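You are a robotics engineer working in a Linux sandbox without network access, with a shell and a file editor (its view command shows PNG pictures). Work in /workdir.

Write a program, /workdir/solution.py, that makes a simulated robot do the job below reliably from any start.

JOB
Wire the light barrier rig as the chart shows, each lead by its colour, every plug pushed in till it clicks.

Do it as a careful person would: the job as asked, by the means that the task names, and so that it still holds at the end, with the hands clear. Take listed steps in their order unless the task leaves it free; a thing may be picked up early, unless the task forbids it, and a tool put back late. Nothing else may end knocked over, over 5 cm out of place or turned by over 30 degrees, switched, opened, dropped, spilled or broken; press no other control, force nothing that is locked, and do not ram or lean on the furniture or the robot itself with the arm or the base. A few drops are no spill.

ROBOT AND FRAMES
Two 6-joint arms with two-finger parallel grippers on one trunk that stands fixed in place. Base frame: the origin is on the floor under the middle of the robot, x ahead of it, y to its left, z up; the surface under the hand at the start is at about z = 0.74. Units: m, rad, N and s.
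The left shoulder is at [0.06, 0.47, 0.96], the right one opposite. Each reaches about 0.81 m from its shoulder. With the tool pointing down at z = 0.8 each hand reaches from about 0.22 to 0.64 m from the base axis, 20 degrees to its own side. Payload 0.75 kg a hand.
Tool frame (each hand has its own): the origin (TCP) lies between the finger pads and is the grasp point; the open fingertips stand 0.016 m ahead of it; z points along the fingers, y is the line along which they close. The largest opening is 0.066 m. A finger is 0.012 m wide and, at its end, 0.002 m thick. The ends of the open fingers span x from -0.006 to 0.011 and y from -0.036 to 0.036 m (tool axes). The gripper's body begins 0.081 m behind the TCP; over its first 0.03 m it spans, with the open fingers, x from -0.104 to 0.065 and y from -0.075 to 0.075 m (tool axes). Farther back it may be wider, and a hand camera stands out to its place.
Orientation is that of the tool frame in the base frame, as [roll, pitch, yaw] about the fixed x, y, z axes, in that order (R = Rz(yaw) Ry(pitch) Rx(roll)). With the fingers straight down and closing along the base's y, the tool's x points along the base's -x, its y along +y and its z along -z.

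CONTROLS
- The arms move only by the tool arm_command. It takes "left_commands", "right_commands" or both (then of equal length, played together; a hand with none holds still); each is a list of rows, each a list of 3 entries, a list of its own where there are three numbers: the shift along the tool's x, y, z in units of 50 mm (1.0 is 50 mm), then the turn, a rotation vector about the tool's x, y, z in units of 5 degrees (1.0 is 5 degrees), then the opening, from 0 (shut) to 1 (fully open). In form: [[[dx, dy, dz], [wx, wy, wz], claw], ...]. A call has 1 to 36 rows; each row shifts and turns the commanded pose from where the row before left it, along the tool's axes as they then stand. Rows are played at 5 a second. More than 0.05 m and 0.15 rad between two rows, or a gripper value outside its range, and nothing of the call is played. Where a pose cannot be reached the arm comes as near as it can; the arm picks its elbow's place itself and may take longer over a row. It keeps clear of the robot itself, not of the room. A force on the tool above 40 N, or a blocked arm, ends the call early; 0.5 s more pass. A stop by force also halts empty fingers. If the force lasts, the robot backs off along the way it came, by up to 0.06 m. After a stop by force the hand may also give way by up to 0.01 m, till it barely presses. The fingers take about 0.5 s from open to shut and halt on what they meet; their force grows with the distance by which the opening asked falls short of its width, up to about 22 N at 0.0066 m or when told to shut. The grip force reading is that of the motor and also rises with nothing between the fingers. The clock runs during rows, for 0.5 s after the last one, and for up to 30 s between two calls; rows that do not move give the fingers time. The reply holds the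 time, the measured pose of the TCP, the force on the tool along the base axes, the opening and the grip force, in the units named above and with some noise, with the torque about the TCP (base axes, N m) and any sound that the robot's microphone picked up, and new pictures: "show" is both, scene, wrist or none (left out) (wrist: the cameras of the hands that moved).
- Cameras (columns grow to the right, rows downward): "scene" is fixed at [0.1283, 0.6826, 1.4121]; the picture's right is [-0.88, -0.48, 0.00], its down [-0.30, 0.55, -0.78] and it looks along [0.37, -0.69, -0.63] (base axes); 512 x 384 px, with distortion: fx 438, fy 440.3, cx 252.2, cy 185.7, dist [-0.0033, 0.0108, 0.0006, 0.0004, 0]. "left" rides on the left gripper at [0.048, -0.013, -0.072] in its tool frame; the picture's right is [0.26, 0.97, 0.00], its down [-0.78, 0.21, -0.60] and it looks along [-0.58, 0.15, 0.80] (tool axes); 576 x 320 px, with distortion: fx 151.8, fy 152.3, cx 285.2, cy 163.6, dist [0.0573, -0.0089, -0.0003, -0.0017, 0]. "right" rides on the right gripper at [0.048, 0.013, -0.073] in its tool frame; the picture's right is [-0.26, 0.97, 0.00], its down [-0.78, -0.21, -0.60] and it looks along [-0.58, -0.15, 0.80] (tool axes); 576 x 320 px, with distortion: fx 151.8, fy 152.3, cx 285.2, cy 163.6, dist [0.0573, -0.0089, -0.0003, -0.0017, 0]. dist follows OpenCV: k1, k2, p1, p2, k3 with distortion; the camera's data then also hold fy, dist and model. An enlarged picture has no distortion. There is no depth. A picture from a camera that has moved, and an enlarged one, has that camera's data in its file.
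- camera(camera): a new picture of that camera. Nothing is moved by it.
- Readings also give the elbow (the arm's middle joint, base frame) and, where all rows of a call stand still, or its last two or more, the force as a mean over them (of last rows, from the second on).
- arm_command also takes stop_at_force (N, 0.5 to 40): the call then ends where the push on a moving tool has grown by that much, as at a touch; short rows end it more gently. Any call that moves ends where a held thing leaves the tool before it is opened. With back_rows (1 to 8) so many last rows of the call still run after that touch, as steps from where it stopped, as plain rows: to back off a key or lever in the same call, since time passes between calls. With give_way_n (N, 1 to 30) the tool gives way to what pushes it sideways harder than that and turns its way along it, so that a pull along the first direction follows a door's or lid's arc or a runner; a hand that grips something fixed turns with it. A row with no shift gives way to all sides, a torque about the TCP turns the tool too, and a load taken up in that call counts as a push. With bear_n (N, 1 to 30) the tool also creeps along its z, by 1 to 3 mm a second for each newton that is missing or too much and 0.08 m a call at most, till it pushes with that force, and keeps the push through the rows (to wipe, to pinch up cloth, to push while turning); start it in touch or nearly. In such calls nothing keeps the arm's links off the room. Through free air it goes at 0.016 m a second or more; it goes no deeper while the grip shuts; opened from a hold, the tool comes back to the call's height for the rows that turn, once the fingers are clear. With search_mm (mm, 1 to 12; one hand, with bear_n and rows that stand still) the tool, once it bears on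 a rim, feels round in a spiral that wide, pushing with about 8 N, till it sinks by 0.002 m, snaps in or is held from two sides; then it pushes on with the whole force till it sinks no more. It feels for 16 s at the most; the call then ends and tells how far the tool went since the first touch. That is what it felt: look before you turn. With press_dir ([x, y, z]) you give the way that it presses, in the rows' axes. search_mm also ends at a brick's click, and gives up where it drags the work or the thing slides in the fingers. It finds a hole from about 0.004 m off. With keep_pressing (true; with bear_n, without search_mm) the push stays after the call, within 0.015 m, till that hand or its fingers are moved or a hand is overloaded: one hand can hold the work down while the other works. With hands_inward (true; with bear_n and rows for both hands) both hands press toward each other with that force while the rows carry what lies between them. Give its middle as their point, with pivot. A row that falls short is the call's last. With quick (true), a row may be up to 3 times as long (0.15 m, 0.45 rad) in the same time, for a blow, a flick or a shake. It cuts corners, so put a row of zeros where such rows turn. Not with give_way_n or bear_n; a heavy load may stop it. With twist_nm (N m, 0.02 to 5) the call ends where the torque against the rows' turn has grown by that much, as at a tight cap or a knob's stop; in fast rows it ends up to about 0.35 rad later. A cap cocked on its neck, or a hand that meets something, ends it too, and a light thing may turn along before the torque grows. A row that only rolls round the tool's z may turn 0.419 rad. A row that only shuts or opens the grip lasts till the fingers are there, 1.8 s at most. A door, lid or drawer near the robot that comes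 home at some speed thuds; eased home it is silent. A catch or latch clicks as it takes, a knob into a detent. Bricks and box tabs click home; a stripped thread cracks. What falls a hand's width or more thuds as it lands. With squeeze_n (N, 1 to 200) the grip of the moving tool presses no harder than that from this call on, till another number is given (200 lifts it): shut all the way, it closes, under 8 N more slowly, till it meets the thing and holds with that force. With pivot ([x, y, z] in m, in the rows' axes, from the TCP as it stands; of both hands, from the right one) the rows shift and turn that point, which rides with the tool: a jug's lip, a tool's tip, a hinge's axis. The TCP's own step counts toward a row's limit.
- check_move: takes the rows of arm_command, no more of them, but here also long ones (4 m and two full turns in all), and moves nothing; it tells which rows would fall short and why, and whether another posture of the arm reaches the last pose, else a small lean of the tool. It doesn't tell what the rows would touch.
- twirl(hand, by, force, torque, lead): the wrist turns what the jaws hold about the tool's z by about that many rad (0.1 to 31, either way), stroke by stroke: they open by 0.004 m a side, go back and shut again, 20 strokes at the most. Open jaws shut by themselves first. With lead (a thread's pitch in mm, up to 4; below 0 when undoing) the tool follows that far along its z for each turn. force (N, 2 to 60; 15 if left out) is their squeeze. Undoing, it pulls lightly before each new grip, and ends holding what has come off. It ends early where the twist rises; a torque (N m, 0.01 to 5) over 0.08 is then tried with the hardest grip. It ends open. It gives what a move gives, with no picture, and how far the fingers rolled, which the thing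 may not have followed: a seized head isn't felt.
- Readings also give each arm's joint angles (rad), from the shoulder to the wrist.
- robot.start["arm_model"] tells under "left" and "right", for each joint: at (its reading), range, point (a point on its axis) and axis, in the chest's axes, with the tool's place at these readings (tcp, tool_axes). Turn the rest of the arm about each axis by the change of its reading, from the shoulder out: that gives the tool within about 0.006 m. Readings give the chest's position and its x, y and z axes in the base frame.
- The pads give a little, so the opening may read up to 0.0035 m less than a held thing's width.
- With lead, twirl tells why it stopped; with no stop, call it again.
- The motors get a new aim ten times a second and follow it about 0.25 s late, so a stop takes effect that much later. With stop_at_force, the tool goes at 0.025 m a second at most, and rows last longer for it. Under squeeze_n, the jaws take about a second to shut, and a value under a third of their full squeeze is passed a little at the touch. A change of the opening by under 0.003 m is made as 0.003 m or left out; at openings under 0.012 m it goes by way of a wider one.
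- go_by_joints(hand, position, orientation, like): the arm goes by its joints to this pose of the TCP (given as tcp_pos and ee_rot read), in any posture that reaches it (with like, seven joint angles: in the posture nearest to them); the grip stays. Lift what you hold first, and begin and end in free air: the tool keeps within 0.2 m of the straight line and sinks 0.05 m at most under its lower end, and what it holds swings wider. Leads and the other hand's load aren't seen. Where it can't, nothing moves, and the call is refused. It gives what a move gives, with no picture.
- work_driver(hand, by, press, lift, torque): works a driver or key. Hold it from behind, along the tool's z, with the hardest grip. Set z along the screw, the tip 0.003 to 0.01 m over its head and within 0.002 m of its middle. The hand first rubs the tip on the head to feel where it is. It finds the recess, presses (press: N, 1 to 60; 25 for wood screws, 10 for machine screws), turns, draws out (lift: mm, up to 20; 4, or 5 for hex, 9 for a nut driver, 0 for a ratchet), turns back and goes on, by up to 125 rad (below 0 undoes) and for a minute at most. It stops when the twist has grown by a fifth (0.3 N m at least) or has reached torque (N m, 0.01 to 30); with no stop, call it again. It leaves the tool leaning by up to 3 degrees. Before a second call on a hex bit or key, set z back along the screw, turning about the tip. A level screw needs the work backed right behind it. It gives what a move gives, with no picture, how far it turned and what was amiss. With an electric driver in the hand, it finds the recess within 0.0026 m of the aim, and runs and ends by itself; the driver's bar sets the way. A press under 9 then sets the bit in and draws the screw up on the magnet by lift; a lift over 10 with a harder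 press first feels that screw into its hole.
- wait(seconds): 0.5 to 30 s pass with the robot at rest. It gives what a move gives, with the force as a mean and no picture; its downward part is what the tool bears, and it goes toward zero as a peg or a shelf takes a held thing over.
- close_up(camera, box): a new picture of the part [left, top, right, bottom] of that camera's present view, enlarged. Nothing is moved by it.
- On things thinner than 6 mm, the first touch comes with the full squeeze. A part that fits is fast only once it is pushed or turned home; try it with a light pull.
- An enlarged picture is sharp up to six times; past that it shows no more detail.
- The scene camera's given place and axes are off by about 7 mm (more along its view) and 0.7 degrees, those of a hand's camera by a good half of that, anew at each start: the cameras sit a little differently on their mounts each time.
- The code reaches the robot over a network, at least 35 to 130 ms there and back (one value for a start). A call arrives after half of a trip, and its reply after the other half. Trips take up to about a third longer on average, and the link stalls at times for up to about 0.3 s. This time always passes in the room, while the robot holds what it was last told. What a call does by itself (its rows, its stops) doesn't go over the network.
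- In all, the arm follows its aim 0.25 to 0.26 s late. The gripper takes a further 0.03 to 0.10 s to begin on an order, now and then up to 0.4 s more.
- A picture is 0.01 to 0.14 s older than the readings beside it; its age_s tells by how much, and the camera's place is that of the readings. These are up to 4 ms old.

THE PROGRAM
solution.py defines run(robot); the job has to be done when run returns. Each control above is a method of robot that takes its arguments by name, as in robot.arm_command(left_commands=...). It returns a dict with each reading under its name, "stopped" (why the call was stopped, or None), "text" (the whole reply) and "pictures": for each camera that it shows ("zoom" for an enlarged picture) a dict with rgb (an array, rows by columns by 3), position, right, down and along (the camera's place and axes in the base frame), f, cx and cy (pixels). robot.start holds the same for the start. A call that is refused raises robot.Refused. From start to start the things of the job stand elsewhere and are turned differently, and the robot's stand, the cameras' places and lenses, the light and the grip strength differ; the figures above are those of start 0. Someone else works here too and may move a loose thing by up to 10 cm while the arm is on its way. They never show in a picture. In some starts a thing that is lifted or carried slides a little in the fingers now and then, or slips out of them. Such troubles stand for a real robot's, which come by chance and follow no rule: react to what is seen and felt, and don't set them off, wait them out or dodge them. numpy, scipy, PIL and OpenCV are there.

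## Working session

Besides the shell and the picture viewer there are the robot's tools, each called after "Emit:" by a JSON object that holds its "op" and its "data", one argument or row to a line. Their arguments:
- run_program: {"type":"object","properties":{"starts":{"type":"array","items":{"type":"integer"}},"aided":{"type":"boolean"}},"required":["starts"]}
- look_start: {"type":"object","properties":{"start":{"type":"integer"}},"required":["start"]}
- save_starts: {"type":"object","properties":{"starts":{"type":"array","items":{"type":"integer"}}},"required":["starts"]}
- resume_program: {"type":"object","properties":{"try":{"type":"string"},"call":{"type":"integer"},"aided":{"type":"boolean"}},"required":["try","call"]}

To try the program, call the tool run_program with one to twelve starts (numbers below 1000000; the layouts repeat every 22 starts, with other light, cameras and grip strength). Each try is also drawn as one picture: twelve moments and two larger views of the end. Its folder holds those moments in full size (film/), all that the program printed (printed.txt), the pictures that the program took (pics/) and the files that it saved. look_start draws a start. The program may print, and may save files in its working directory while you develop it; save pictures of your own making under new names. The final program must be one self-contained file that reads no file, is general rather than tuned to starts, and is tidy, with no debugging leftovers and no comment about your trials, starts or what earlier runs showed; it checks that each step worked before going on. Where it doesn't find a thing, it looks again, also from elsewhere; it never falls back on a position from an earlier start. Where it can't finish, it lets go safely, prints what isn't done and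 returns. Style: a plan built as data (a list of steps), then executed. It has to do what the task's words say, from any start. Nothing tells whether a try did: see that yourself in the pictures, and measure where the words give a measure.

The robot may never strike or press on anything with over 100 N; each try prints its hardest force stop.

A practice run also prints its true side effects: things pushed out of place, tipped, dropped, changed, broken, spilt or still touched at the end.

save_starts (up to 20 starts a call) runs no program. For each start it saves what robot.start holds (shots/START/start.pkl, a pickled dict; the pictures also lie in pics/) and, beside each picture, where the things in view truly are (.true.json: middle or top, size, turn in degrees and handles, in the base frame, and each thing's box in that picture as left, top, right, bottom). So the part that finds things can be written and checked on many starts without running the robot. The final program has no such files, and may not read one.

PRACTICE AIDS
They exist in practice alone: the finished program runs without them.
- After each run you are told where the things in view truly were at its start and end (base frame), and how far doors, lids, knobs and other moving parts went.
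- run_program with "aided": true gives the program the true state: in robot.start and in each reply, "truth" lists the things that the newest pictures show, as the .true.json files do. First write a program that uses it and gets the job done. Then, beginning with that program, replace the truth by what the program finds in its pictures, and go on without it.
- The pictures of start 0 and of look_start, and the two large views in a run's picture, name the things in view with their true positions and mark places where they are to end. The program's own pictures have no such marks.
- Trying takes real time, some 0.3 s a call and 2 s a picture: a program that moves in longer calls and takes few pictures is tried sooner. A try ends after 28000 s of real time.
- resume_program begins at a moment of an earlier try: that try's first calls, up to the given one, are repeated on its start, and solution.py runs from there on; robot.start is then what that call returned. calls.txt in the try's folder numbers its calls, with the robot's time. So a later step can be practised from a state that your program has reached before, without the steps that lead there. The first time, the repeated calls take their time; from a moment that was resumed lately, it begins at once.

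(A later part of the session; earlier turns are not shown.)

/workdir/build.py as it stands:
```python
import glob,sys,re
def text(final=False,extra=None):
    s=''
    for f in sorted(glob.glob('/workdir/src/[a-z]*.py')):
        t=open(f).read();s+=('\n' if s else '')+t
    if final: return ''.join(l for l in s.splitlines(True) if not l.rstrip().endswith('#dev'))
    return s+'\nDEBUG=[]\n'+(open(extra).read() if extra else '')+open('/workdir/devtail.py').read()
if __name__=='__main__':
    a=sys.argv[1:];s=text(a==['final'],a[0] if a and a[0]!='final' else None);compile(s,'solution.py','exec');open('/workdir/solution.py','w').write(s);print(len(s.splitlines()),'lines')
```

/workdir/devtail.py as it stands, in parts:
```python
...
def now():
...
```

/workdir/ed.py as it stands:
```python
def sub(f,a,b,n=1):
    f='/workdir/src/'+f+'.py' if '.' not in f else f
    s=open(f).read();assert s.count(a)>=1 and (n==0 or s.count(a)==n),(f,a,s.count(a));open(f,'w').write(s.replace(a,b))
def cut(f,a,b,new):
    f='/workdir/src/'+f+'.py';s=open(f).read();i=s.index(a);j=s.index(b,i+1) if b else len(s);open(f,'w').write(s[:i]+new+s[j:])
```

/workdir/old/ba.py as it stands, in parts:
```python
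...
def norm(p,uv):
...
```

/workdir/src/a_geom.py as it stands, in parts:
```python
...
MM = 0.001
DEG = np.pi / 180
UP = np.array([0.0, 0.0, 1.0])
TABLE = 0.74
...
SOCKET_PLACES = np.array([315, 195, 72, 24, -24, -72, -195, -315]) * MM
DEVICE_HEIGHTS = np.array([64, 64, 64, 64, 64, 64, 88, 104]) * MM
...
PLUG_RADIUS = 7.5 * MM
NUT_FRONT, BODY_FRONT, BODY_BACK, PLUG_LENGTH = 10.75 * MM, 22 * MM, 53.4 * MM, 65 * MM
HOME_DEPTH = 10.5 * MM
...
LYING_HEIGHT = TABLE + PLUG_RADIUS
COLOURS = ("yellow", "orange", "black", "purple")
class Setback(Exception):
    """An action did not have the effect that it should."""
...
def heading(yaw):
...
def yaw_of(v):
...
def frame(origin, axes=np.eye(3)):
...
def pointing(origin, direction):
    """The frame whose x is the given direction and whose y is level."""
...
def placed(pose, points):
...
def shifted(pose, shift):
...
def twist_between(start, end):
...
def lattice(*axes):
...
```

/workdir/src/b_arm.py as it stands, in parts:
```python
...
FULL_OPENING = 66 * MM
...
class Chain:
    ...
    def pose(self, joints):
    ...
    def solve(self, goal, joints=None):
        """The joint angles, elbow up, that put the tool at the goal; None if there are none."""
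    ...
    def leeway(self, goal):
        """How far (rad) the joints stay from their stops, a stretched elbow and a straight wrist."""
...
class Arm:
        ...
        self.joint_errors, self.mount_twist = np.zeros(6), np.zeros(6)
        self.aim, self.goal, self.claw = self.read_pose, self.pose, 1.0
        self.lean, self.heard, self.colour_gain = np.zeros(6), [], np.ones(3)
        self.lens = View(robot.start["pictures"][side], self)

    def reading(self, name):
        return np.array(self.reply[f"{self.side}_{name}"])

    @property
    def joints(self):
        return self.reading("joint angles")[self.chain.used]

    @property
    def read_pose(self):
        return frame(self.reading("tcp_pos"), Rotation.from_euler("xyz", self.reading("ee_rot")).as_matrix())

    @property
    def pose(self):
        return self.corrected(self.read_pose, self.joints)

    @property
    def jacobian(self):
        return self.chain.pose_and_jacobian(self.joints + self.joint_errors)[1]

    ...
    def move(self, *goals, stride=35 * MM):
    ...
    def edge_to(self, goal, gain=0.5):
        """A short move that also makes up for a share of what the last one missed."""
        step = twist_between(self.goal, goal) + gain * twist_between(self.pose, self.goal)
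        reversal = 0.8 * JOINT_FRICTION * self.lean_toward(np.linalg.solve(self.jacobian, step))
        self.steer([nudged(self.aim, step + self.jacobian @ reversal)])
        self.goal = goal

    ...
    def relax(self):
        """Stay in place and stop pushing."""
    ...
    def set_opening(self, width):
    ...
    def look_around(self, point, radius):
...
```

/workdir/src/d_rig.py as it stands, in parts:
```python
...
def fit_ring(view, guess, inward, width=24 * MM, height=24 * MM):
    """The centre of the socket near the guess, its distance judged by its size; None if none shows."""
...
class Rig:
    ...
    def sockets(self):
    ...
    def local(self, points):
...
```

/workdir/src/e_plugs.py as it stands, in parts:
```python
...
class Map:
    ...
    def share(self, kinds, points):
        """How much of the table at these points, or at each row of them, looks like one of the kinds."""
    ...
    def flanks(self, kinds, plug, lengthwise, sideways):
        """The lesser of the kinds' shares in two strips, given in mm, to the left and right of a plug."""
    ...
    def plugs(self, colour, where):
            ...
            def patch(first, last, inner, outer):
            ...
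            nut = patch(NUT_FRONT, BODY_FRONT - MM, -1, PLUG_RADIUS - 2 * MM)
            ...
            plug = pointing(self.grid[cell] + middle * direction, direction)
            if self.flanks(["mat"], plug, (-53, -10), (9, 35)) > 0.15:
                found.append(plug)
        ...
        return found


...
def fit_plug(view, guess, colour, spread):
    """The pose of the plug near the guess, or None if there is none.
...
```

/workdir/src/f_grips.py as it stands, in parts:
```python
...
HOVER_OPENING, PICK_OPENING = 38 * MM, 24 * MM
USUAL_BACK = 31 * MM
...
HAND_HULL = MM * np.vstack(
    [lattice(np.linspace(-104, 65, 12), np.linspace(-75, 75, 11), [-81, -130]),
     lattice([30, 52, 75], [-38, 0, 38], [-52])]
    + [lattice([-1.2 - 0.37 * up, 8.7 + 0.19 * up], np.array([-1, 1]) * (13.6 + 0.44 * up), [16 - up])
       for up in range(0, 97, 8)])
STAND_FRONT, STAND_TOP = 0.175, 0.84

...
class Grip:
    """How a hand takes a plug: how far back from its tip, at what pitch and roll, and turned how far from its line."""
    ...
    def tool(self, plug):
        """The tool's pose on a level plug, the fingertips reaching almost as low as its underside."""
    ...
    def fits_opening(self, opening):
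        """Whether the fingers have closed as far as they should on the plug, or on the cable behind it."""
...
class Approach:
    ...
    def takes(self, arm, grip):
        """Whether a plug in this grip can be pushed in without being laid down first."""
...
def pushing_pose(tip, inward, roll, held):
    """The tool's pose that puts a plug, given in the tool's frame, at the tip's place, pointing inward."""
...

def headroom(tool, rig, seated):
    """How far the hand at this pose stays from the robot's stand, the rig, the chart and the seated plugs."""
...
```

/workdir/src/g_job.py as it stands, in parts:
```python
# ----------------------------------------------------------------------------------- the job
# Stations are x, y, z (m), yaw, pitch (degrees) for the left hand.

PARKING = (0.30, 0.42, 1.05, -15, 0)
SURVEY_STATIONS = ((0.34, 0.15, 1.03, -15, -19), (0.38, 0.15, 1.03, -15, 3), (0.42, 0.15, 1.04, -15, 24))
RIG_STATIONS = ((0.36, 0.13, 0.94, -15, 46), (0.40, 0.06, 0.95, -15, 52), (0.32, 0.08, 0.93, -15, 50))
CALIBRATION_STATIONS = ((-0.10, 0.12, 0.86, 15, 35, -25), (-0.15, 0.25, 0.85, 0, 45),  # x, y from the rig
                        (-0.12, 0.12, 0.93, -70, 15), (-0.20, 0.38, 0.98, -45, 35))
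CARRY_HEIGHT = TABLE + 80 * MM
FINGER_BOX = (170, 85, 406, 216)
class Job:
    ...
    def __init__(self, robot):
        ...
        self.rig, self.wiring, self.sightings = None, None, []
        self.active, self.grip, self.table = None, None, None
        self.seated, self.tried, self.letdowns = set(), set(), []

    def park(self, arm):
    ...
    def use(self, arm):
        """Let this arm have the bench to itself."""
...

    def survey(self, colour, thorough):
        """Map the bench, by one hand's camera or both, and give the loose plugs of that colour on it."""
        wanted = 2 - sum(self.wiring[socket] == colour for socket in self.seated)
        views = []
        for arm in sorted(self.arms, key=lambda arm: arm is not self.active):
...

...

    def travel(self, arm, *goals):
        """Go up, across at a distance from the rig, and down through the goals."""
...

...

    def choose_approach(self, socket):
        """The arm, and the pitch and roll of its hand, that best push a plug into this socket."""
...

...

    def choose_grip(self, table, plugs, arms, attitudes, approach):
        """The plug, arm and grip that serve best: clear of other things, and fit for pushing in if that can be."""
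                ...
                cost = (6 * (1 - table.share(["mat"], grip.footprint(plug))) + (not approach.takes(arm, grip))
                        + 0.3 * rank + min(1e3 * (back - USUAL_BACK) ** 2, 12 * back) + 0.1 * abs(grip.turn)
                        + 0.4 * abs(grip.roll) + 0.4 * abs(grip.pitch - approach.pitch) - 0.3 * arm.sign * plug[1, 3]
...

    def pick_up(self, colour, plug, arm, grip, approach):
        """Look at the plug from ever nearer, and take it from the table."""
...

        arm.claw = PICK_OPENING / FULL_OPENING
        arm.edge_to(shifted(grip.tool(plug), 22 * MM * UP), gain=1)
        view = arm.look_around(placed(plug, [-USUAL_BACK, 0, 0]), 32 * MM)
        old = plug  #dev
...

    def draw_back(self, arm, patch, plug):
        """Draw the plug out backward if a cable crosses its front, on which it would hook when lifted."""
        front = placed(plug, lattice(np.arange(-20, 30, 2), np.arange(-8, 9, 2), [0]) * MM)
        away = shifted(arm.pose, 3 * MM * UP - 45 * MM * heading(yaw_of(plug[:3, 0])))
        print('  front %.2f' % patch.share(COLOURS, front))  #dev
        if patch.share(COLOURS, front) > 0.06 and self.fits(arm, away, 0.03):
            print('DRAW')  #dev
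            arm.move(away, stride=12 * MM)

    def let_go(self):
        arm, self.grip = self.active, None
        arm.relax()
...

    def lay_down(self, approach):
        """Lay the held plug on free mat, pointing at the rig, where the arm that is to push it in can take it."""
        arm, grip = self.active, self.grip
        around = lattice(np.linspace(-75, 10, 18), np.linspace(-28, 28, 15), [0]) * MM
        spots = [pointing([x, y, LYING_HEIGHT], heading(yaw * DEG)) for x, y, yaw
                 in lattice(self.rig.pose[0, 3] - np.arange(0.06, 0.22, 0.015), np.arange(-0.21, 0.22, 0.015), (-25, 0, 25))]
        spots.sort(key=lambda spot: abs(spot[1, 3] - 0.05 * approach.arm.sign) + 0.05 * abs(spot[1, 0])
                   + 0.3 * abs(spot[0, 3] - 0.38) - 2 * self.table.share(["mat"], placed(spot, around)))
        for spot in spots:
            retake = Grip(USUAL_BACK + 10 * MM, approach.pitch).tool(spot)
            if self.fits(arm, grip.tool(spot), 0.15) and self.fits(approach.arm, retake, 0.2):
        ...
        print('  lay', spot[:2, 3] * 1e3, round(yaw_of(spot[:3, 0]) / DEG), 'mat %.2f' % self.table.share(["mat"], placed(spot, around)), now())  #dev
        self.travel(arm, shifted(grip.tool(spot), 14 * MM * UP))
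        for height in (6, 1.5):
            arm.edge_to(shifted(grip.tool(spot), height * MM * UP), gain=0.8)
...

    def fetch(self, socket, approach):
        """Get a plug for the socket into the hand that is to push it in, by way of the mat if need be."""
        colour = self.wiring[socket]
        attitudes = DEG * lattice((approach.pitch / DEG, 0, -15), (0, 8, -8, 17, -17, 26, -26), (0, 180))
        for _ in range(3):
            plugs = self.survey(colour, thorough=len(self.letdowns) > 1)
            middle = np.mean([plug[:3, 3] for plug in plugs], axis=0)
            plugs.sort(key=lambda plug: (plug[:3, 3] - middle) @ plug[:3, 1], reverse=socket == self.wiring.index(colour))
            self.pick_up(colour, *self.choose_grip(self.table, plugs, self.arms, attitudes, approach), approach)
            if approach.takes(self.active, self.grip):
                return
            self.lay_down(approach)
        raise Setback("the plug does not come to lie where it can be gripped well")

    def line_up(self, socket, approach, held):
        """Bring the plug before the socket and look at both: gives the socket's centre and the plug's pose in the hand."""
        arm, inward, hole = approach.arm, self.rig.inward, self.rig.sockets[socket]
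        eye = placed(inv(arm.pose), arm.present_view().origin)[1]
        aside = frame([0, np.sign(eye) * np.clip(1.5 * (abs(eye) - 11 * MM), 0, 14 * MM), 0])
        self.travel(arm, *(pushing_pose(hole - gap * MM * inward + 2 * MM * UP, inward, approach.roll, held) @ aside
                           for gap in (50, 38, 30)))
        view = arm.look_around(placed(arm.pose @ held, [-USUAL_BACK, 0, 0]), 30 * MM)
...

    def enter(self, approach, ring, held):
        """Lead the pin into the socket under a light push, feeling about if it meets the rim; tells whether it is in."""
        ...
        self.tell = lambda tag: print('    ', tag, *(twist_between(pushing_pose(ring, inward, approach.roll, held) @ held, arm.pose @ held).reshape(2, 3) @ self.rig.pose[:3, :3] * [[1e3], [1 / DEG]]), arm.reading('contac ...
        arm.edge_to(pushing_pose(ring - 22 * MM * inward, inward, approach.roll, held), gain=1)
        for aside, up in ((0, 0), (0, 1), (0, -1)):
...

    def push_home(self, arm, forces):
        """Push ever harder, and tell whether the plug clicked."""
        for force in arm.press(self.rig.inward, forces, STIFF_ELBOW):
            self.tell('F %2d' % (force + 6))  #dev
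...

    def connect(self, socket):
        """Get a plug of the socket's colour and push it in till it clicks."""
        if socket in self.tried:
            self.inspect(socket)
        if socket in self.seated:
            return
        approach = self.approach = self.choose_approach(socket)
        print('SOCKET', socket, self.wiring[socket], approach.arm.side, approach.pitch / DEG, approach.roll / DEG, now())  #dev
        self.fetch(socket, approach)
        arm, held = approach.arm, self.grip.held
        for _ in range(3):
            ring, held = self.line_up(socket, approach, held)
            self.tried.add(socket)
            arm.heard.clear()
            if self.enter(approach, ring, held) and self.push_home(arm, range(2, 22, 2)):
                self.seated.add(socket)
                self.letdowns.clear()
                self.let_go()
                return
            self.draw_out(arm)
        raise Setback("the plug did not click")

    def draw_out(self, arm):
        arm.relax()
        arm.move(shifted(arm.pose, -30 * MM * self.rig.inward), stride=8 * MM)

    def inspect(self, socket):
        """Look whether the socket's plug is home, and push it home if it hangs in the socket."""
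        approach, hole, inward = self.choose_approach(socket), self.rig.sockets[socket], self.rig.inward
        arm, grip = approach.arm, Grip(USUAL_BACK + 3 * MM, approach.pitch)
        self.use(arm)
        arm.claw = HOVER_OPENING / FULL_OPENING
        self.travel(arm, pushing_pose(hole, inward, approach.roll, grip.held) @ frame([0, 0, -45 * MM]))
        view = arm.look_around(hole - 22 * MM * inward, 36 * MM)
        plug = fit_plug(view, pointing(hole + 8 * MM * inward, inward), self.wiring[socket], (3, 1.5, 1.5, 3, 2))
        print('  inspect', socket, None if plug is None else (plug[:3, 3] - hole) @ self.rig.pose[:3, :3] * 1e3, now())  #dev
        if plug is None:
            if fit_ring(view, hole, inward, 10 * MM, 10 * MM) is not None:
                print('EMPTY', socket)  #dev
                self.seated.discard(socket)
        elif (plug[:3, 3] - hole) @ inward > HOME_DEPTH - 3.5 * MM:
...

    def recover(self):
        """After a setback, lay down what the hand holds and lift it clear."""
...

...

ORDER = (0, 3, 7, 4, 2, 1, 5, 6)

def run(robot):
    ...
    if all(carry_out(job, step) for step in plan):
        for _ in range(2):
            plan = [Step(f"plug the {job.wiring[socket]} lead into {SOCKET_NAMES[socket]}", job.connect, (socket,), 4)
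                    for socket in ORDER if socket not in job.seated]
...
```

View /workdir/v/a.png

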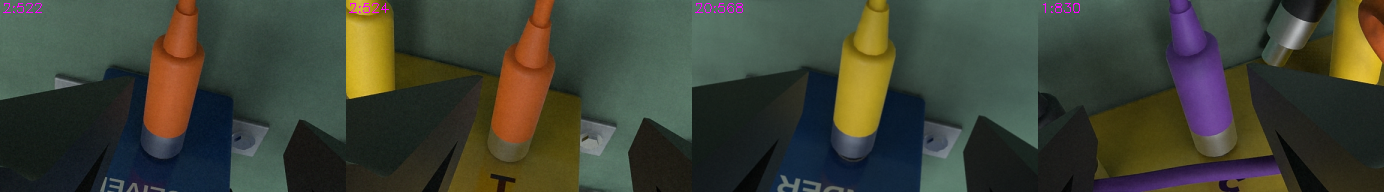

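```bash
cd /workdir && python - <<'E'
from ed import *
sub('e_plugs','(-53, -10), (9, 35)) > 0.15','(-70, -10), (9, 22)) > 0.1')
sub('b_arm','''        step = twist_between(self.goal, goal) + gain * twist_between(self.pose, self.goal)
''','''        miss = twist_between(self.pose, self.goal)
        step = twist_between(self.goal, goal) + miss * min(gain, 10 * MM / max(norm(miss[:3]), MM))
''')
cut('f_grips','def headroom',None,'''def stand_clearance(tool):
    points = placed(tool, HAND_HULL)
    return np.maximum(points[:, 0] - STAND_FRONT, points[:, 2] - STAND_TOP).min()


def headroom(tool, rig, seated):
    """How far the hand at this pose stays from the rig, the chart and the seated plugs."""
    points = placed(tool, HAND_HULL)
    x, y, z = rig.local(points).T[..., None]
    aside = abs(y - SOCKET_PLACES)
    devices = np.maximum(np.maximum(-x, aside - 32 * MM), points[:, 2:] - TABLE - DEVICE_HEIGHTS)
    plugs = np.maximum(-x - PLUG_LENGTH, np.maximum(aside, z) - PLUG_RADIUS)[:, sorted(seated)]
    return min(devices.min(), plugs.min(initial=1.0), 70 * MM - x.max())
''')
sub('f_grips','lattice([30, 52, 75], [-38, 0, 38], [-52])','lattice([30, 56], [-38, 0, 38], [-62])')
sub('f_grips','0.175, 0.84','0.176, 0.86')
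g='g_job'
sub(g,'yaw, pitch (degrees)','yaw, pitch, roll (degrees)')
cut(g,'SURVEY_STATIONS =','RIG_STATIONS =','''SURVEY_STATIONS = ((0.35, 0.13, 1.08, -11, -11, -18), (0.38, 0.13, 1.08, -16, 7, -14), (0.41, 0.13, 1.08, -20, 24, -8))
''')
sub(g,'CARRY_HEIGHT = TABLE + 80 * MM','CARRY_HEIGHT, SWING_HEIGHT = TABLE + 0.14, TABLE + 0.26')
sub(g,'''        self.active, self.grip, self.table = None, None, None
        self.seated, self.tried, self.letdowns = set(), set(), []
''','''        self.active, self.approach, self.grip, self.table = None, None, None, None
        self.seated, self.home_depths = set(), {}
        self.colour, self.letdowns, self.laid = None, [], []
''')
cut(g,'    def survey(','        views = []','''    @property
    def loose_ends(self):
        return 2 - sum(self.wiring[socket] == self.colour for socket in self.seated)

    def survey(self, colour, thorough):
        """Map the bench, by one hand's camera or both, and give the loose plugs of that colour on it."""
        wanted = self.loose_ends
''')
cut(g,'    def travel(','    def choose_approach','''    def overhead(self, arm, pose, height):
        """A pose in free air, at least at that height, drawn back from this one along its fingers."""
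        spot = placed(pose, [0, 0, max(0, height - pose[2, 3]) / pose[2, 2]])
        spot[0] = np.clip(spot[0], 0.28, self.rig.pose[0, 3] - 0.08)
        choices = [frame(place, pose[:3, :3]) for place in np.linspace(spot, [0.33, 0.25 * arm.sign, spot[2]], 12)]
        return next((choice for choice in choices if arm.chain.leeway(choice) > 0.08), shifted(pose, 30 * MM * UP))

    def travel(self, arm, *goals):
        """Go up, across, and down through the goals.

        A lead whose other end is loose is carried high, so that its bend swings round in the air
        and does not shove that end about.
        """
        height = SWING_HEIGHT if self.grip and self.loose_ends == 2 else CARRY_HEIGHT
        arm.move(self.overhead(arm, arm.pose, height), self.overhead(arm, goals[0], height), *goals)

    def fits(self, arm, tool, leeway=0.1):
        return (headroom(tool, self.rig, self.seated) > 2 * MM and stand_clearance(tool) > -4 * MM
                and arm.chain.leeway(tool) > leeway
                and stand_clearance(arm.chain.pose(arm.chain.solve(tool) - arm.joint_errors)) > 0)

''')
sub(g,"+ 0.3 * rank + min(","+ 1.5 * rank + min(")
cut(g,'    def draw_back(','    def let_go','''    def draw_back(self, arm, patch, plug):
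        """Draw the plug out backward if a cable crosses its front, on which it would hook when lifted."""
        length = self.grip.back + 15 * MM
        crossing = length * patch.flanks(COLOURS, plug, (-self.grip.back / MM, 15), (9, 18))
        away = shifted(arm.pose, 3 * MM * UP - length * heading(yaw_of(plug[:3, 0])))
        print('  front %.1f' % (crossing * 1e3))  #dev
        if crossing > 2.5 * MM and self.fits(arm, away, 0.03):
            print('DRAW')  #dev
            arm.move(away, stride=12 * MM)

''')
cut(g,'    def lay_down(','        for spot in spots:','''    def lay_down(self, approach):
        """Lay the held plug on free mat where the arm that is to push it in can take it."""
        arm, grip, side = self.active, self.grip, approach.arm.sign
        around = lattice(np.linspace(-75, 10, 18), np.linspace(-28, 28, 15), [0]) * MM
        spots = [pointing([x, y, LYING_HEIGHT], heading(yaw * DEG)) for x, y, yaw in lattice(
            np.arange(0.32, self.rig.pose[0, 3] - 0.06, 0.015), np.arange(-0.21, 0.22, 0.015), (-50, -25, 0, 25, 50))]
        spots.sort(key=lambda spot: abs(spot[1, 3] - 0.07 * side) + 0.05 * abs(spot[1, 0] - 0.4 * side)
                   + 0.7 * abs(spot[0, 3] - 0.385) - 2 * self.table.share(["mat"], placed(spot, around))
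                   + 0.05 * sum(norm(place - spot[:3, 3]) < 30 * MM for place in self.laid))
''')
sub(g,'''        self.travel(arm, shifted(grip.tool(spot), 14 * MM * UP))
''','''        self.laid.append(spot[:3, 3])
        self.travel(arm, shifted(grip.tool(spot), 14 * MM * UP))
''')
cut(g,'    def fetch(','    def line_up','''    def fetch(self, socket, approach):
        """Get a plug for the socket into the hand that is to push it in, by way of the mat if need be.

        Of two loose ends the left one goes to the left socket, so that the lead is not twisted.
        """
        colour = self.wiring[socket]
        attitudes = DEG * lattice((approach.pitch / DEG, 0, -15, 42), (0, 8, -8, 17, -17, 26, -26, 35, -35), (0, 180))
        for _ in range(3):
            plugs = self.survey(colour, thorough=len(self.letdowns) > 1)
            middle = np.mean([plug[:3, 3] for plug in plugs], axis=0)
            if self.laid:
                plugs.sort(key=lambda plug: norm(plug[:3, 3] - self.laid[-1]))
            else:
                plugs.sort(key=lambda plug: (plug[:3, 3] - middle) @ plug[:3, 1], reverse=socket == self.wiring.index(colour))
            self.pick_up(colour, *self.choose_grip(self.table, plugs, self.arms, attitudes, approach), approach)
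            if approach.takes(self.active, self.grip):
                return
            self.lay_down(approach)
        raise Setback("the plug does not come to lie where it can be gripped well")

''')
cut(g,'    def connect(','    def recover','''    def connect(self, socket):
        """Get a plug of the socket's colour and push it in till it clicks."""
        if socket in self.home_depths:
            self.inspect(socket)
        if socket in self.seated:
            return
        if self.colour != self.wiring[socket]:
            self.colour, self.letdowns, self.laid = self.wiring[socket], [], []
        approach = self.approach = self.choose_approach(socket)
        print('SOCKET', socket, self.wiring[socket], approach.arm.side, approach.pitch / DEG, approach.roll / DEG, now())  #dev
        self.fetch(socket, approach)
        arm, held = approach.arm, self.grip.held
        for _ in range(3):
            ring, held = self.line_up(socket, approach, held)
            self.home_depths[socket] = np.inf
            if self.enter(approach, ring, held) and self.push_home(arm, range(2, 22, 2)):
                self.letdowns, self.laid = [], []
                return self.note_seated(socket, approach)
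            self.draw_out(arm)
        raise Setback("the plug did not click")

    def draw_out(self, arm):
        arm.relax()
        arm.move(shifted(arm.pose, -30 * MM * self.rig.inward), stride=8 * MM)

    def plug_in(self, socket, approach):
        """Look at the socket from close by: the pose of the plug in it, or None if it is empty."""
        arm, hole, inward = approach.arm, self.rig.sockets[socket], self.rig.inward
        grasp = pushing_pose(hole, inward, approach.roll, Grip(USUAL_BACK, approach.pitch).held)
        self.use(arm)
        for offset in ([0, 0, -45], [10, 12, -60], [-8, -12, -60]):
            lookout = grasp @ frame(np.multiply(offset, MM))
            arm.claw = HOVER_OPENING / FULL_OPENING
            if norm(arm.pose[:3, 3] - lookout[:3, 3]) > 35 * MM:
                self.travel(arm, lookout)
            else:
                arm.move(lookout)
            view = arm.look_around(hole - 22 * MM * inward, 36 * MM)
            plug = fit_plug(view, pointing(hole + 8 * MM * inward, inward), self.wiring[socket], (3, 1.5, 1.5, 3, 2))
            print('  inspect', socket, None if plug is None else (plug[:3, 3] - hole) @ self.rig.pose[:3, :3] * 1e3, now())  #dev
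            if plug is not None or fit_ring(view, hole, inward, 10 * MM, 10 * MM) is not None:
                return plug
        raise Setback("neither the socket nor a plug in it shows")

    def note_seated(self, socket, approach):
        """Let go of the plug that has clicked, and note how deep it then sits."""
        self.seated.add(socket)
        self.home_depths[socket] = HOME_DEPTH
        self.let_go()
        if (plug := self.plug_in(socket, approach)) is None:
            raise Setback("the plug came out again")
        self.home_depths[socket] = self.rig.local(plug[:3, 3])[0]

    def inspect(self, socket):
        """Look whether the socket's plug sits as deep as at its click, and push it home if it does not."""
        approach = self.choose_approach(socket)
        if (plug := self.plug_in(socket, approach)) is None:
            print('EMPTY', socket)  #dev
            self.seated.discard(socket)
            self.home_depths.pop(socket, None)
        elif self.rig.local(plug[:3, 3])[0] < self.home_depths.get(socket, np.inf) - 1 * MM:
            print('HANGS', socket)  #dev
            self.seated.discard(socket)
            self.push_again(socket, approach, plug)
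        else:
            self.seated.add(socket)

    def push_again(self, socket, approach, plug):
        arm, grip = approach.arm, Grip(USUAL_BACK + 3 * MM, approach.pitch)
        self.tell = lambda tag: print('    ', tag, self.rig.local((arm.pose @ grip.held)[:3, 3]) * 1e3, arm.reading('contact_force'))  #dev
        arm.claw = PICK_OPENING / FULL_OPENING
        for gap in (22, 11, 4, 0):
            arm.edge_to(pushing_pose(plug[:3, 3], self.rig.inward, approach.roll, grip.held) @ frame([0, 0, -gap * MM]), 0.7)
        arm.set_opening(0)
        if not grip.fits_opening(arm.reading("opening")):
            raise Setback("the fingers did not close on the plug alone")
        if self.push_home(arm, range(4, 25, 2)):
            return self.note_seated(socket, approach)
        self.let_go()
        plug = self.plug_in(socket, approach)
        if plug is None or self.rig.local(plug[:3, 3])[0] < min(self.home_depths.get(socket, np.inf), HOME_DEPTH + MM) - 1.5 * MM:
            raise Setback("the plug does not go home")
        self.seated.add(socket)

''')
sub(g,'''        """Push ever harder, and tell whether the plug clicked."""
''','''        """Push ever harder, and tell whether the plug clicked."""
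''')
sub(g,'''        arm.edge_to(pushing_pose(ring - 22 * MM * inward''','''        arm.heard.clear()
        arm.edge_to(pushing_pose(ring - 22 * MM * inward''')
sub(g,'''        arm.claw = PICK_OPENING / FULL_OPENING
        for gap in''','''        arm.claw = PICK_OPENING / FULL_OPENING
        arm.heard.clear()
        for gap in''')
sub(g,'ORDER = (0, 3, 7, 4, 2, 1, 5, 6)','ORDER = (5, 6, 2, 1, 0, 3, 7, 4)')
sub(g,'for _ in range(2):\n            plan','for _ in range(1):\n            plan')
sub(g,'(socket,), 4)','(socket,), 3)')
E
python build.py
```

```text
1384 lines
```

Emit:
{"op": "run_program", "data": {
  "starts": [0,1,3,5,6,7,8,10,14,19,20,21],
  "aided": true
}}

```text
start 0: the program ran to its end; ended at 657 s after 606 calls; force stops 0; side effects: none; picture: runs/022_start0/film.png
truly, at the start (base frame, m): yellow lead middle [0.324, 0.308, 0.743]; yellow plug middle [0.316, 0.149, 0.747], turned 178.0 degrees; yellow plug middle [0.362, 0.153, 0.747], turned 16.0 degrees; orange lead middle [0.36, -0.143, 0.748]; orange plug middle [0.373, 0.012, 0.747], turned 164.0 degrees; orange plug middle [0.418, 0.004, 0.747], turned -7.0 degrees; black lead middle [0.468, 0.329, 0.743]; black plug middle [0.477, 0.169, 0.747], turned 180.0 degrees; black plug middle [0.522, 0.179, 0.747], turned -176.0 degrees; purple lead middle [0.415, -0.232, 0.743]; purple plug middle [0.32, -0.104, 0.747], turned -158.0 degrees; purple plug middle [0.36, -0.082, 0.747], turned 36.0 degrees
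truly, at the end (base frame, m): yellow lead middle [0.407, 0.179, 0.757]; yellow plug middle [0.545, 0.034, 0.776], turned 91.0 degrees; yellow plug middle [0.545, 0.325, 0.776], turned 86.0 degrees; orange lead middle [0.406, 0.126, 0.755]; orange plug middle [0.545, 0.205, 0.776], turned 88.0 degrees; orange plug middle [0.545, 0.082, 0.775], turned 93.0 degrees; black lead middle [0.415, -0.146, 0.755]; black plug middle [0.545, -0.185, 0.776], turned 90.0 degrees; black plug middle [0.545, -0.062, 0.776], turned -92.0 degrees; purple lead middle [0.406, -0.17, 0.762]; purple plug middle [0.545, -0.016, 0.776], turned 92.0 degrees; purple plug middle [0.545, -0.305, 0.776], turned 89.0 degrees

start 1: the program ran to its end; ended at 471 s after 461 calls; force stops 0; side effects: none; picture: runs/022_start1/film.png
truly, at the start (base frame, m): yellow lead middle [0.246, 0.323, 0.743]; yellow plug middle [0.284, 0.167, 0.747], turned -163.0 degrees; yellow plug middle [0.327, 0.185, 0.747], turned 32.0 degrees; orange lead middle [0.357, -0.259, 0.744]; orange plug middle [0.425, -0.113, 0.748], turned 164.0 degrees; orange plug middle [0.452, -0.135, 0.748], turned -35.0 degrees; black lead middle [0.431, 0.205, 0.743]; black plug middle [0.437, 0.045, 0.747], turned 179.0 degrees; black plug middle [0.482, 0.053, 0.747], turned -178.0 degrees; purple lead middle [0.363, -0.114, 0.743]; purple plug middle [0.274, 0.019, 0.747], turned -160.0 degrees; purple plug middle [0.316, 0.039, 0.747], turned -155.0 degrees; wiring chart middle [0.743, -0.01, 0.873], turned -79.0 degrees
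truly, at the end (base frame, m): yellow lead middle [0.357, 0.181, 0.755]; yellow plug middle [0.495, 0.035, 0.776], turned 102.0 degrees; yellow plug middle [0.494, 0.325, 0.775], turned -124.0 degrees; orange lead middle [0.424, 0.047, 0.761]; orange plug middle [0.495, 0.204, 0.776], turned -87.0 degrees; orange plug middle [0.495, 0.081, 0.775], turned -87.0 degrees; black lead middle [0.354, -0.112, 0.763]; black plug middle [0.496, -0.185, 0.776], turned -90.0 degrees; black plug middle [0.495, -0.061, 0.776], turned -93.0 degrees; purple lead middle [0.42, -0.115, 0.77]; purple plug middle [0.495, -0.014, 0.776], turned -92.0 degrees; purple plug middle [0.495, -0.304, 0.777], turned 110.0 degrees

start 3: the program ran to its end; ended at 588 s after 567 calls; force stops 0; side effects: none; picture: runs/022_start3/film.png
truly, at the start (base frame, m): yellow lead middle [0.274, 0.339, 0.743]; yellow plug middle [0.211, 0.192, 0.747], turned 157.0 degrees; yellow plug middle [0.256, 0.18, 0.747], turned -5.0 degrees; orange lead middle [0.41, -0.189, 0.743]; orange plug middle [0.32, -0.064, 0.747], turned -150.0 degrees; orange plug middle [0.357, -0.038, 0.747], turned 38.0 degrees; black lead middle [0.428, 0.305, 0.743]; black plug middle [0.359, 0.166, 0.747], turned 139.0 degrees; black plug middle [0.399, 0.145, 0.747], turned 150.0 degrees; purple lead middle [0.28, -0.297, 0.743]; purple plug middle [0.237, -0.143, 0.747], turned 32.0 degrees; wiring chart middle [0.668, -0.07, 0.873], turned -90.0 degrees
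truly, at the end (base frame, m): yellow lead middle [0.308, 0.183, 0.758]; yellow plug middle [0.445, 0.036, 0.777], turned -88.0 degrees; yellow plug middle [0.445, 0.325, 0.776], turned -90.0 degrees; orange lead middle [0.415, -0.181, 0.743]; orange plug middle [0.345, -0.045, 0.747], turned -177.0 degrees; orange plug middle [0.358, -0.037, 0.747], turned -147.0 degrees; black lead middle [0.303, -0.127, 0.755]; black plug middle [0.445, -0.185, 0.776], turned -73.0 degrees; black plug middle [0.445, -0.062, 0.776], turned 92.0 degrees; purple lead middle [0.214, -0.305, 0.695]; purple plug middle [0.445, -0.305, 0.777], turned -152.0 degrees

start 5: the program ran to its end; ended at 648 s after 585 calls; force stops 0; side effects: none; picture: runs/022_start5/film.png
truly, at the start (base frame, m): yellow lead middle [0.296, 0.335, 0.744]; yellow plug middle [0.324, 0.178, 0.747], turned -167.0 degrees; yellow plug middle [0.368, 0.192, 0.747], turned 140.0 degrees; orange lead middle [0.402, -0.197, 0.743]; orange plug middle [0.446, -0.043, 0.747], turned 146.0 degrees; orange plug middle [0.487, -0.062, 0.747], turned 143.0 degrees; black lead middle [0.353, 0.224, 0.743]; black plug middle [0.377, 0.065, 0.747], turned 180.0 degrees; black plug middle [0.421, 0.079, 0.747], turned -174.0 degrees; purple lead middle [0.367, -0.316, 0.744]; purple plug middle [0.318, -0.163, 0.747], turned 150.0 degrees; purple plug middle [0.365, -0.157, 0.747], turned 13.0 degrees
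truly, at the end (base frame, m): yellow lead middle [0.426, 0.18, 0.762]; yellow plug middle [0.545, 0.325, 0.777], turned 82.0 degrees; yellow plug middle [0.545, 0.034, 0.776], turned 91.0 degrees; orange lead middle [0.428, 0.093, 0.765]; black lead middle [0.425, -0.069, 0.769]; black plug middle [0.545, -0.184, 0.776], turned 111.0 degrees; black plug middle [0.545, -0.063, 0.776], turned 94.0 degrees; purple lead middle [0.408, -0.157, 0.763]; purple plug middle [0.545, -0.014, 0.776], turned 88.0 degrees; purple plug middle [0.545, -0.305, 0.776], turned 112.0 degrees

start 6: the program ran to its end; ended at 749 s after 683 calls; force stops 1, the hardest at 40 N; side effects: none; picture: runs/022_start6/film.png
truly, at the start (base frame, m): yellow lead middle [0.358, 0.191, 0.743]; yellow plug middle [0.3, 0.043, 0.747], turned 163.0 degrees; yellow plug middle [0.344, 0.031, 0.747], turned 0.0 degrees; orange lead middle [0.357, -0.286, 0.744]; orange plug middle [0.442, -0.151, 0.747], turned -32.0 degrees; orange plug middle [0.469, -0.175, 0.747], turned 6.0 degrees; black lead middle [0.399, 0.26, 0.744]; black plug middle [0.422, 0.1, 0.747], turned 10.0 degrees; black plug middle [0.449, 0.112, 0.747], turned 12.0 degrees; purple lead middle [0.329, -0.235, 0.745]; purple plug middle [0.299, -0.077, 0.747], turned -179.0 degrees; purple plug middle [0.345, -0.077, 0.747], turned 142.0 degrees
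truly, at the end (base frame, m): yellow lead middle [0.379, 0.185, 0.759]; yellow plug middle [0.545, 0.324, 0.776], turned -98.0 degrees; yellow plug middle [0.441, -0.022, 0.752], turned 22.0 degrees; orange lead middle [0.435, 0.061, 0.768]; orange plug middle [0.544, 0.204, 0.776], turned -87.0 degrees; orange plug middle [0.405, -0.051, 0.76], turned -48.0 degrees; black lead middle [0.436, -0.068, 0.761]; black plug middle [0.544, -0.184, 0.776], turned -92.0 degrees; black plug middle [0.544, -0.062, 0.776], turned -91.0 degrees; purple lead middle [0.446, -0.112, 0.773]; purple plug middle [0.545, -0.014, 0.776], turned -89.0 degrees; purple plug middle [0.545, -0.305, 0.776], turned 90.0 degrees

start 7: the program ran to its end; ended at 728 s after 620 calls; force stops 0; side effects: none; picture: runs/022_start7/film.png
truly, at the start (base frame, m): yellow lead middle [0.46, 0.162, 0.743]; yellow plug middle [0.362, 0.043, 0.747], turned 149.0 degrees; yellow plug middle [0.397, 0.011, 0.747], turned -27.0 degrees; orange lead middle [0.507, -0.243, 0.743]; orange plug middle [0.445, -0.101, 0.747], turned -160.0 degrees; orange plug middle [0.486, -0.082, 0.747], turned 28.0 degrees; black lead middle [0.526, 0.303, 0.744]; black plug middle [0.47, 0.155, 0.748], turned -16.0 degrees; black plug middle [0.515, 0.141, 0.747], turned 158.0 degrees; purple lead middle [0.294, -0.255, 0.743]; purple plug middle [0.333, -0.1, 0.747], turned 151.0 degrees; purple plug middle [0.375, -0.117, 0.747], turned -16.0 degrees
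truly, at the end (base frame, m): yellow lead middle [0.416, 0.178, 0.761]; yellow plug middle [0.544, 0.325, 0.777], turned 67.0 degrees; yellow plug middle [0.545, 0.034, 0.776], turned 90.0 degrees; orange lead middle [0.4, 0.145, 0.767]; orange plug middle [0.545, 0.205, 0.776], turned -91.0 degrees; black lead middle [0.399, -0.131, 0.769]; black plug middle [0.545, -0.185, 0.777], turned 71.0 degrees; black plug middle [0.545, -0.062, 0.776], turned -88.0 degrees; purple lead middle [0.299, -0.259, 0.743]; purple plug middle [0.357, -0.114, 0.747], turned -28.0 degrees; purple plug middle [0.375, -0.117, 0.747], turned -19.0 degrees

start 8: the program ran to its end; ended at 693 s after 614 calls; force stops 1, the hardest at 46 N; side effects: none; picture: runs/022_start8/film.png
truly, at the start (base frame, m): yellow lead middle [0.277, 0.315, 0.743]; yellow plug middle [0.276, 0.155, 0.747], turned -179.0 degrees; yellow plug middle [0.322, 0.162, 0.747], turned 29.0 degrees; orange lead middle [0.444, -0.22, 0.743]; orange plug middle [0.427, -0.061, 0.747], turned 173.0 degrees; orange plug middle [0.473, -0.063, 0.747], turned 9.0 degrees; black lead middle [0.411, 0.415, 0.743]; black plug middle [0.481, 0.271, 0.747], turned -157.0 degrees; black plug middle [0.519, 0.297, 0.747], turned -154.0 degrees; purple lead middle [0.387, -0.079, 0.743]; purple plug middle [0.42, 0.062, 0.747], turned 176.0 degrees; purple plug middle [0.465, 0.062, 0.747], turned 6.0 degrees
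truly, at the end (base frame, m): yellow lead middle [0.275, 0.308, 0.743]; yellow plug middle [0.293, 0.155, 0.748], turned -168.0 degrees; yellow plug middle [0.319, 0.152, 0.747], turned 85.0 degrees; orange lead middle [0.415, 0.11, 0.76]; orange plug middle [0.472, -0.093, 0.748], turned 66.0 degrees; orange plug middle [0.545, 0.305, 0.777], turned -91.0 degrees; black lead middle [0.447, -0.086, 0.761]; black plug middle [0.545, -0.085, 0.776], turned 90.0 degrees; black plug middle [0.545, 0.037, 0.776], turned 94.0 degrees; purple lead middle [0.412, -0.046, 0.757]; purple plug middle [0.545, 0.087, 0.776], turned -102.0 degrees; purple plug middle [0.545, -0.205, 0.776], turned 91.0 degrees

start 10: the program ran to its end; ended at 830 s after 706 calls; force stops 1, the hardest at 40 N; side effects: none; picture: runs/022_start10/film.png
truly, at the start (base frame, m): yellow lead middle [0.241, 0.26, 0.744]; yellow plug middle [0.219, 0.114, 0.747], turned 17.0 degrees; yellow plug middle [0.272, 0.094, 0.747], turned 6.0 degrees; orange lead middle [0.433, -0.325, 0.743]; orange plug middle [0.407, -0.167, 0.747], turned 174.0 degrees; orange plug middle [0.453, -0.166, 0.747], turned 9.0 degrees; black lead middle [0.263, 0.238, 0.748]; black plug middle [0.315, 0.096, 0.747], turned -163.0 degrees; black plug middle [0.353, 0.102, 0.747], turned -146.0 degrees; purple lead middle [0.291, -0.253, 0.743]; purple plug middle [0.244, -0.1, 0.747], turned -179.0 degrees; purple plug middle [0.289, -0.093, 0.747], turned 17.0 degrees
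truly, at the end (base frame, m): yellow lead middle [0.374, 0.167, 0.759]; yellow plug middle [0.495, 0.325, 0.777], turned 102.0 degrees; orange lead middle [0.369, 0.103, 0.762]; orange plug middle [0.495, 0.204, 0.776], turned 91.0 degrees; orange plug middle [0.495, 0.082, 0.777], turned -73.0 degrees; black lead middle [0.355, 0.045, 0.759]; black plug middle [0.443, 0.012, 0.748], turned -115.0 degrees; black plug middle [0.495, -0.061, 0.776], turned -92.0 degrees; purple lead middle [0.358, -0.163, 0.76]; purple plug middle [0.495, -0.305, 0.777], turned -91.0 degrees

start 14: the program ran to its end; ended at 675 s after 619 calls; force stops 0; side effects: none; picture: runs/022_start14/film.png
truly, at the start (base frame, m): yellow lead middle [0.24, 0.297, 0.743]; yellow plug middle [0.215, 0.14, 0.747], turned 171.0 degrees; yellow plug middle [0.262, 0.139, 0.747], turned 9.0 degrees; orange lead middle [0.252, -0.252, 0.745]; orange plug middle [0.309, -0.111, 0.748], turned 159.0 degrees; orange plug middle [0.349, -0.118, 0.747], turned -1.0 degrees; black lead middle [0.434, 0.271, 0.743]; black plug middle [0.392, 0.122, 0.747], turned 149.0 degrees; black plug middle [0.435, 0.109, 0.747], turned 160.0 degrees; purple lead middle [0.239, -0.177, 0.745]; purple plug middle [0.218, -0.019, 0.747], turned 179.0 degrees; purple plug middle [0.262, -0.019, 0.747], turned 175.0 degrees; wiring chart middle [0.671, 0.047, 0.873], turned -85.0 degrees
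truly, at the end (base frame, m): yellow lead middle [0.307, 0.179, 0.753]; yellow plug middle [0.445, 0.034, 0.774], turned 106.0 degrees; yellow plug middle [0.444, 0.325, 0.776], turned -90.0 degrees; orange lead middle [0.366, 0.096, 0.768]; orange plug middle [0.444, 0.203, 0.776], turned -84.0 degrees; orange plug middle [0.445, 0.083, 0.774], turned -85.0 degrees; black lead middle [0.391, -0.031, 0.768]; black plug middle [0.446, -0.185, 0.776], turned 91.0 degrees; black plug middle [0.445, -0.061, 0.776], turned 89.0 degrees; purple lead middle [0.33, -0.161, 0.761]; purple plug middle [0.445, -0.014, 0.775], turned -108.0 degrees; purple plug middle [0.445, -0.304, 0.776], turned -68.0 degrees

start 19: the program ran to its end; ended at 627 s after 563 calls; force stops 0; side effects: purple lead b is still touched; picture: runs/022_start19/film.png
truly, at the start (base frame, m): yellow lead middle [0.239, 0.301, 0.743]; yellow plug middle [0.212, 0.143, 0.747], turned 171.0 degrees; yellow plug middle [0.259, 0.142, 0.747], turned 9.0 degrees; orange lead middle [0.27, -0.149, 0.743]; orange plug middle [0.275, 0.012, 0.747], turned 144.0 degrees; orange plug middle [0.314, -0.011, 0.747], turned -27.0 degrees; black lead middle [0.434, 0.369, 0.743]; black plug middle [0.394, 0.214, 0.747], turned 162.0 degrees; black plug middle [0.44, 0.209, 0.747], turned 166.0 degrees; purple lead middle [0.225, -0.27, 0.743]; purple plug middle [0.187, -0.114, 0.747], turned 178.0 degrees; purple plug middle [0.233, -0.11, 0.747], turned 14.0 degrees; wiring chart middle [0.685, 0.093, 0.873], turned -97.0 degrees
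truly, at the end (base frame, m): yellow lead middle [0.244, 0.336, 0.748]; yellow plug middle [0.202, 0.147, 0.747], turned 178.0 degrees; yellow plug middle [0.445, 0.325, 0.776], turned 97.0 degrees; orange lead middle [0.298, 0.108, 0.757]; orange plug middle [0.445, 0.205, 0.776], turned -94.0 degrees; orange plug middle [0.445, 0.082, 0.777], turned -97.0 degrees; black lead middle [0.308, -0.139, 0.757]; black plug middle [0.445, -0.184, 0.776], turned -86.0 degrees; black plug middle [0.445, -0.062, 0.775], turned -97.0 degrees; purple plug middle [0.17, -0.058, 0.761], turned -17.0 degrees

start 20: the program ran to its end; ended at 838 s after 766 calls; force stops 0; side effects: none; picture: runs/022_start20/film.png
truly, at the start (base frame, m): yellow lead middle [0.335, 0.34, 0.743]; yellow plug middle [0.246, 0.207, 0.747], turned 147.0 degrees; yellow plug middle [0.288, 0.188, 0.747], turned -15.0 degrees; orange lead middle [0.336, -0.233, 0.744]; orange plug middle [0.373, -0.084, 0.747], turned 157.0 degrees; orange plug middle [0.418, -0.089, 0.747], turned 151.0 degrees; black lead middle [0.454, 0.267, 0.744]; black plug middle [0.38, 0.14, 0.747], turned 143.0 degrees; black plug middle [0.419, 0.112, 0.747], turned -34.0 degrees; purple lead middle [0.263, -0.249, 0.744]; purple plug middle [0.245, -0.09, 0.747], turned 1.0 degrees; purple plug middle [0.291, -0.092, 0.747], turned -2.0 degrees; wiring chart middle [0.713, 0.196, 0.873], turned -93.0 degrees
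truly, at the end (base frame, m): yellow lead middle [0.357, 0.232, 0.759]; yellow plug middle [0.495, 0.084, 0.776], turned -92.0 degrees; yellow plug middle [0.495, 0.375, 0.777], turned 25.0 degrees; orange lead middle [0.388, 0.129, 0.769]; orange plug middle [0.495, 0.132, 0.775], turned -91.0 degrees; black lead middle [0.37, 0.033, 0.752]; black plug middle [0.415, -0.098, 0.748], turned -157.0 degrees; black plug middle [0.495, -0.013, 0.776], turned -87.0 degrees; purple lead middle [0.434, -0.059, 0.774]; purple plug middle [0.495, 0.036, 0.777], turned -88.0 degrees; purple plug middle [0.495, -0.255, 0.777], turned -89.0 degrees

start 21: the program ran to its end; ended at 724 s after 711 calls; force stops 0; side effects: none; picture: runs/022_start21/film.png
truly, at the start (base frame, m): yellow lead middle [0.244, 0.31, 0.743]; yellow plug middle [0.211, 0.154, 0.747], turned 168.0 degrees; yellow plug middle [0.257, 0.151, 0.747], turned 6.0 degrees; orange lead middle [0.469, -0.106, 0.765]; orange plug middle [0.361, 0.003, 0.747], turned -151.0 degrees; orange plug middle [0.398, 0.029, 0.747], turned 37.0 degrees; black lead middle [0.406, 0.343, 0.743]; black plug middle [0.347, 0.2, 0.747], turned 143.0 degrees; black plug middle [0.389, 0.182, 0.747], turned 154.0 degrees; purple lead middle [0.292, -0.306, 0.743]; purple plug middle [0.283, -0.147, 0.747], turned 167.0 degrees; purple plug middle [0.328, -0.151, 0.747], turned 3.0 degrees; wiring chart middle [0.656, 0.068, 0.873], turned -91.0 degrees
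truly, at the end (base frame, m): yellow lead middle [0.25, 0.306, 0.743]; yellow plug middle [0.241, 0.145, 0.748], turned 142.0 degrees; yellow plug middle [0.257, 0.151, 0.748], turned 32.0 degrees; orange lead middle [0.393, 0.022, 0.757]; orange plug middle [0.554, -0.158, 0.748], turned 37.0 degrees; orange plug middle [0.445, 0.132, 0.776], turned 90.0 degrees; black lead middle [0.316, -0.103, 0.756]; black plug middle [0.445, -0.135, 0.776], turned 95.0 degrees; black plug middle [0.445, -0.012, 0.776], turned -88.0 degrees; purple lead middle [0.307, -0.113, 0.754]; purple plug middle [0.445, 0.036, 0.776], turned -93.0 degrees; purple plug middle [0.445, -0.255, 0.776], turned -62.0 degrees
```

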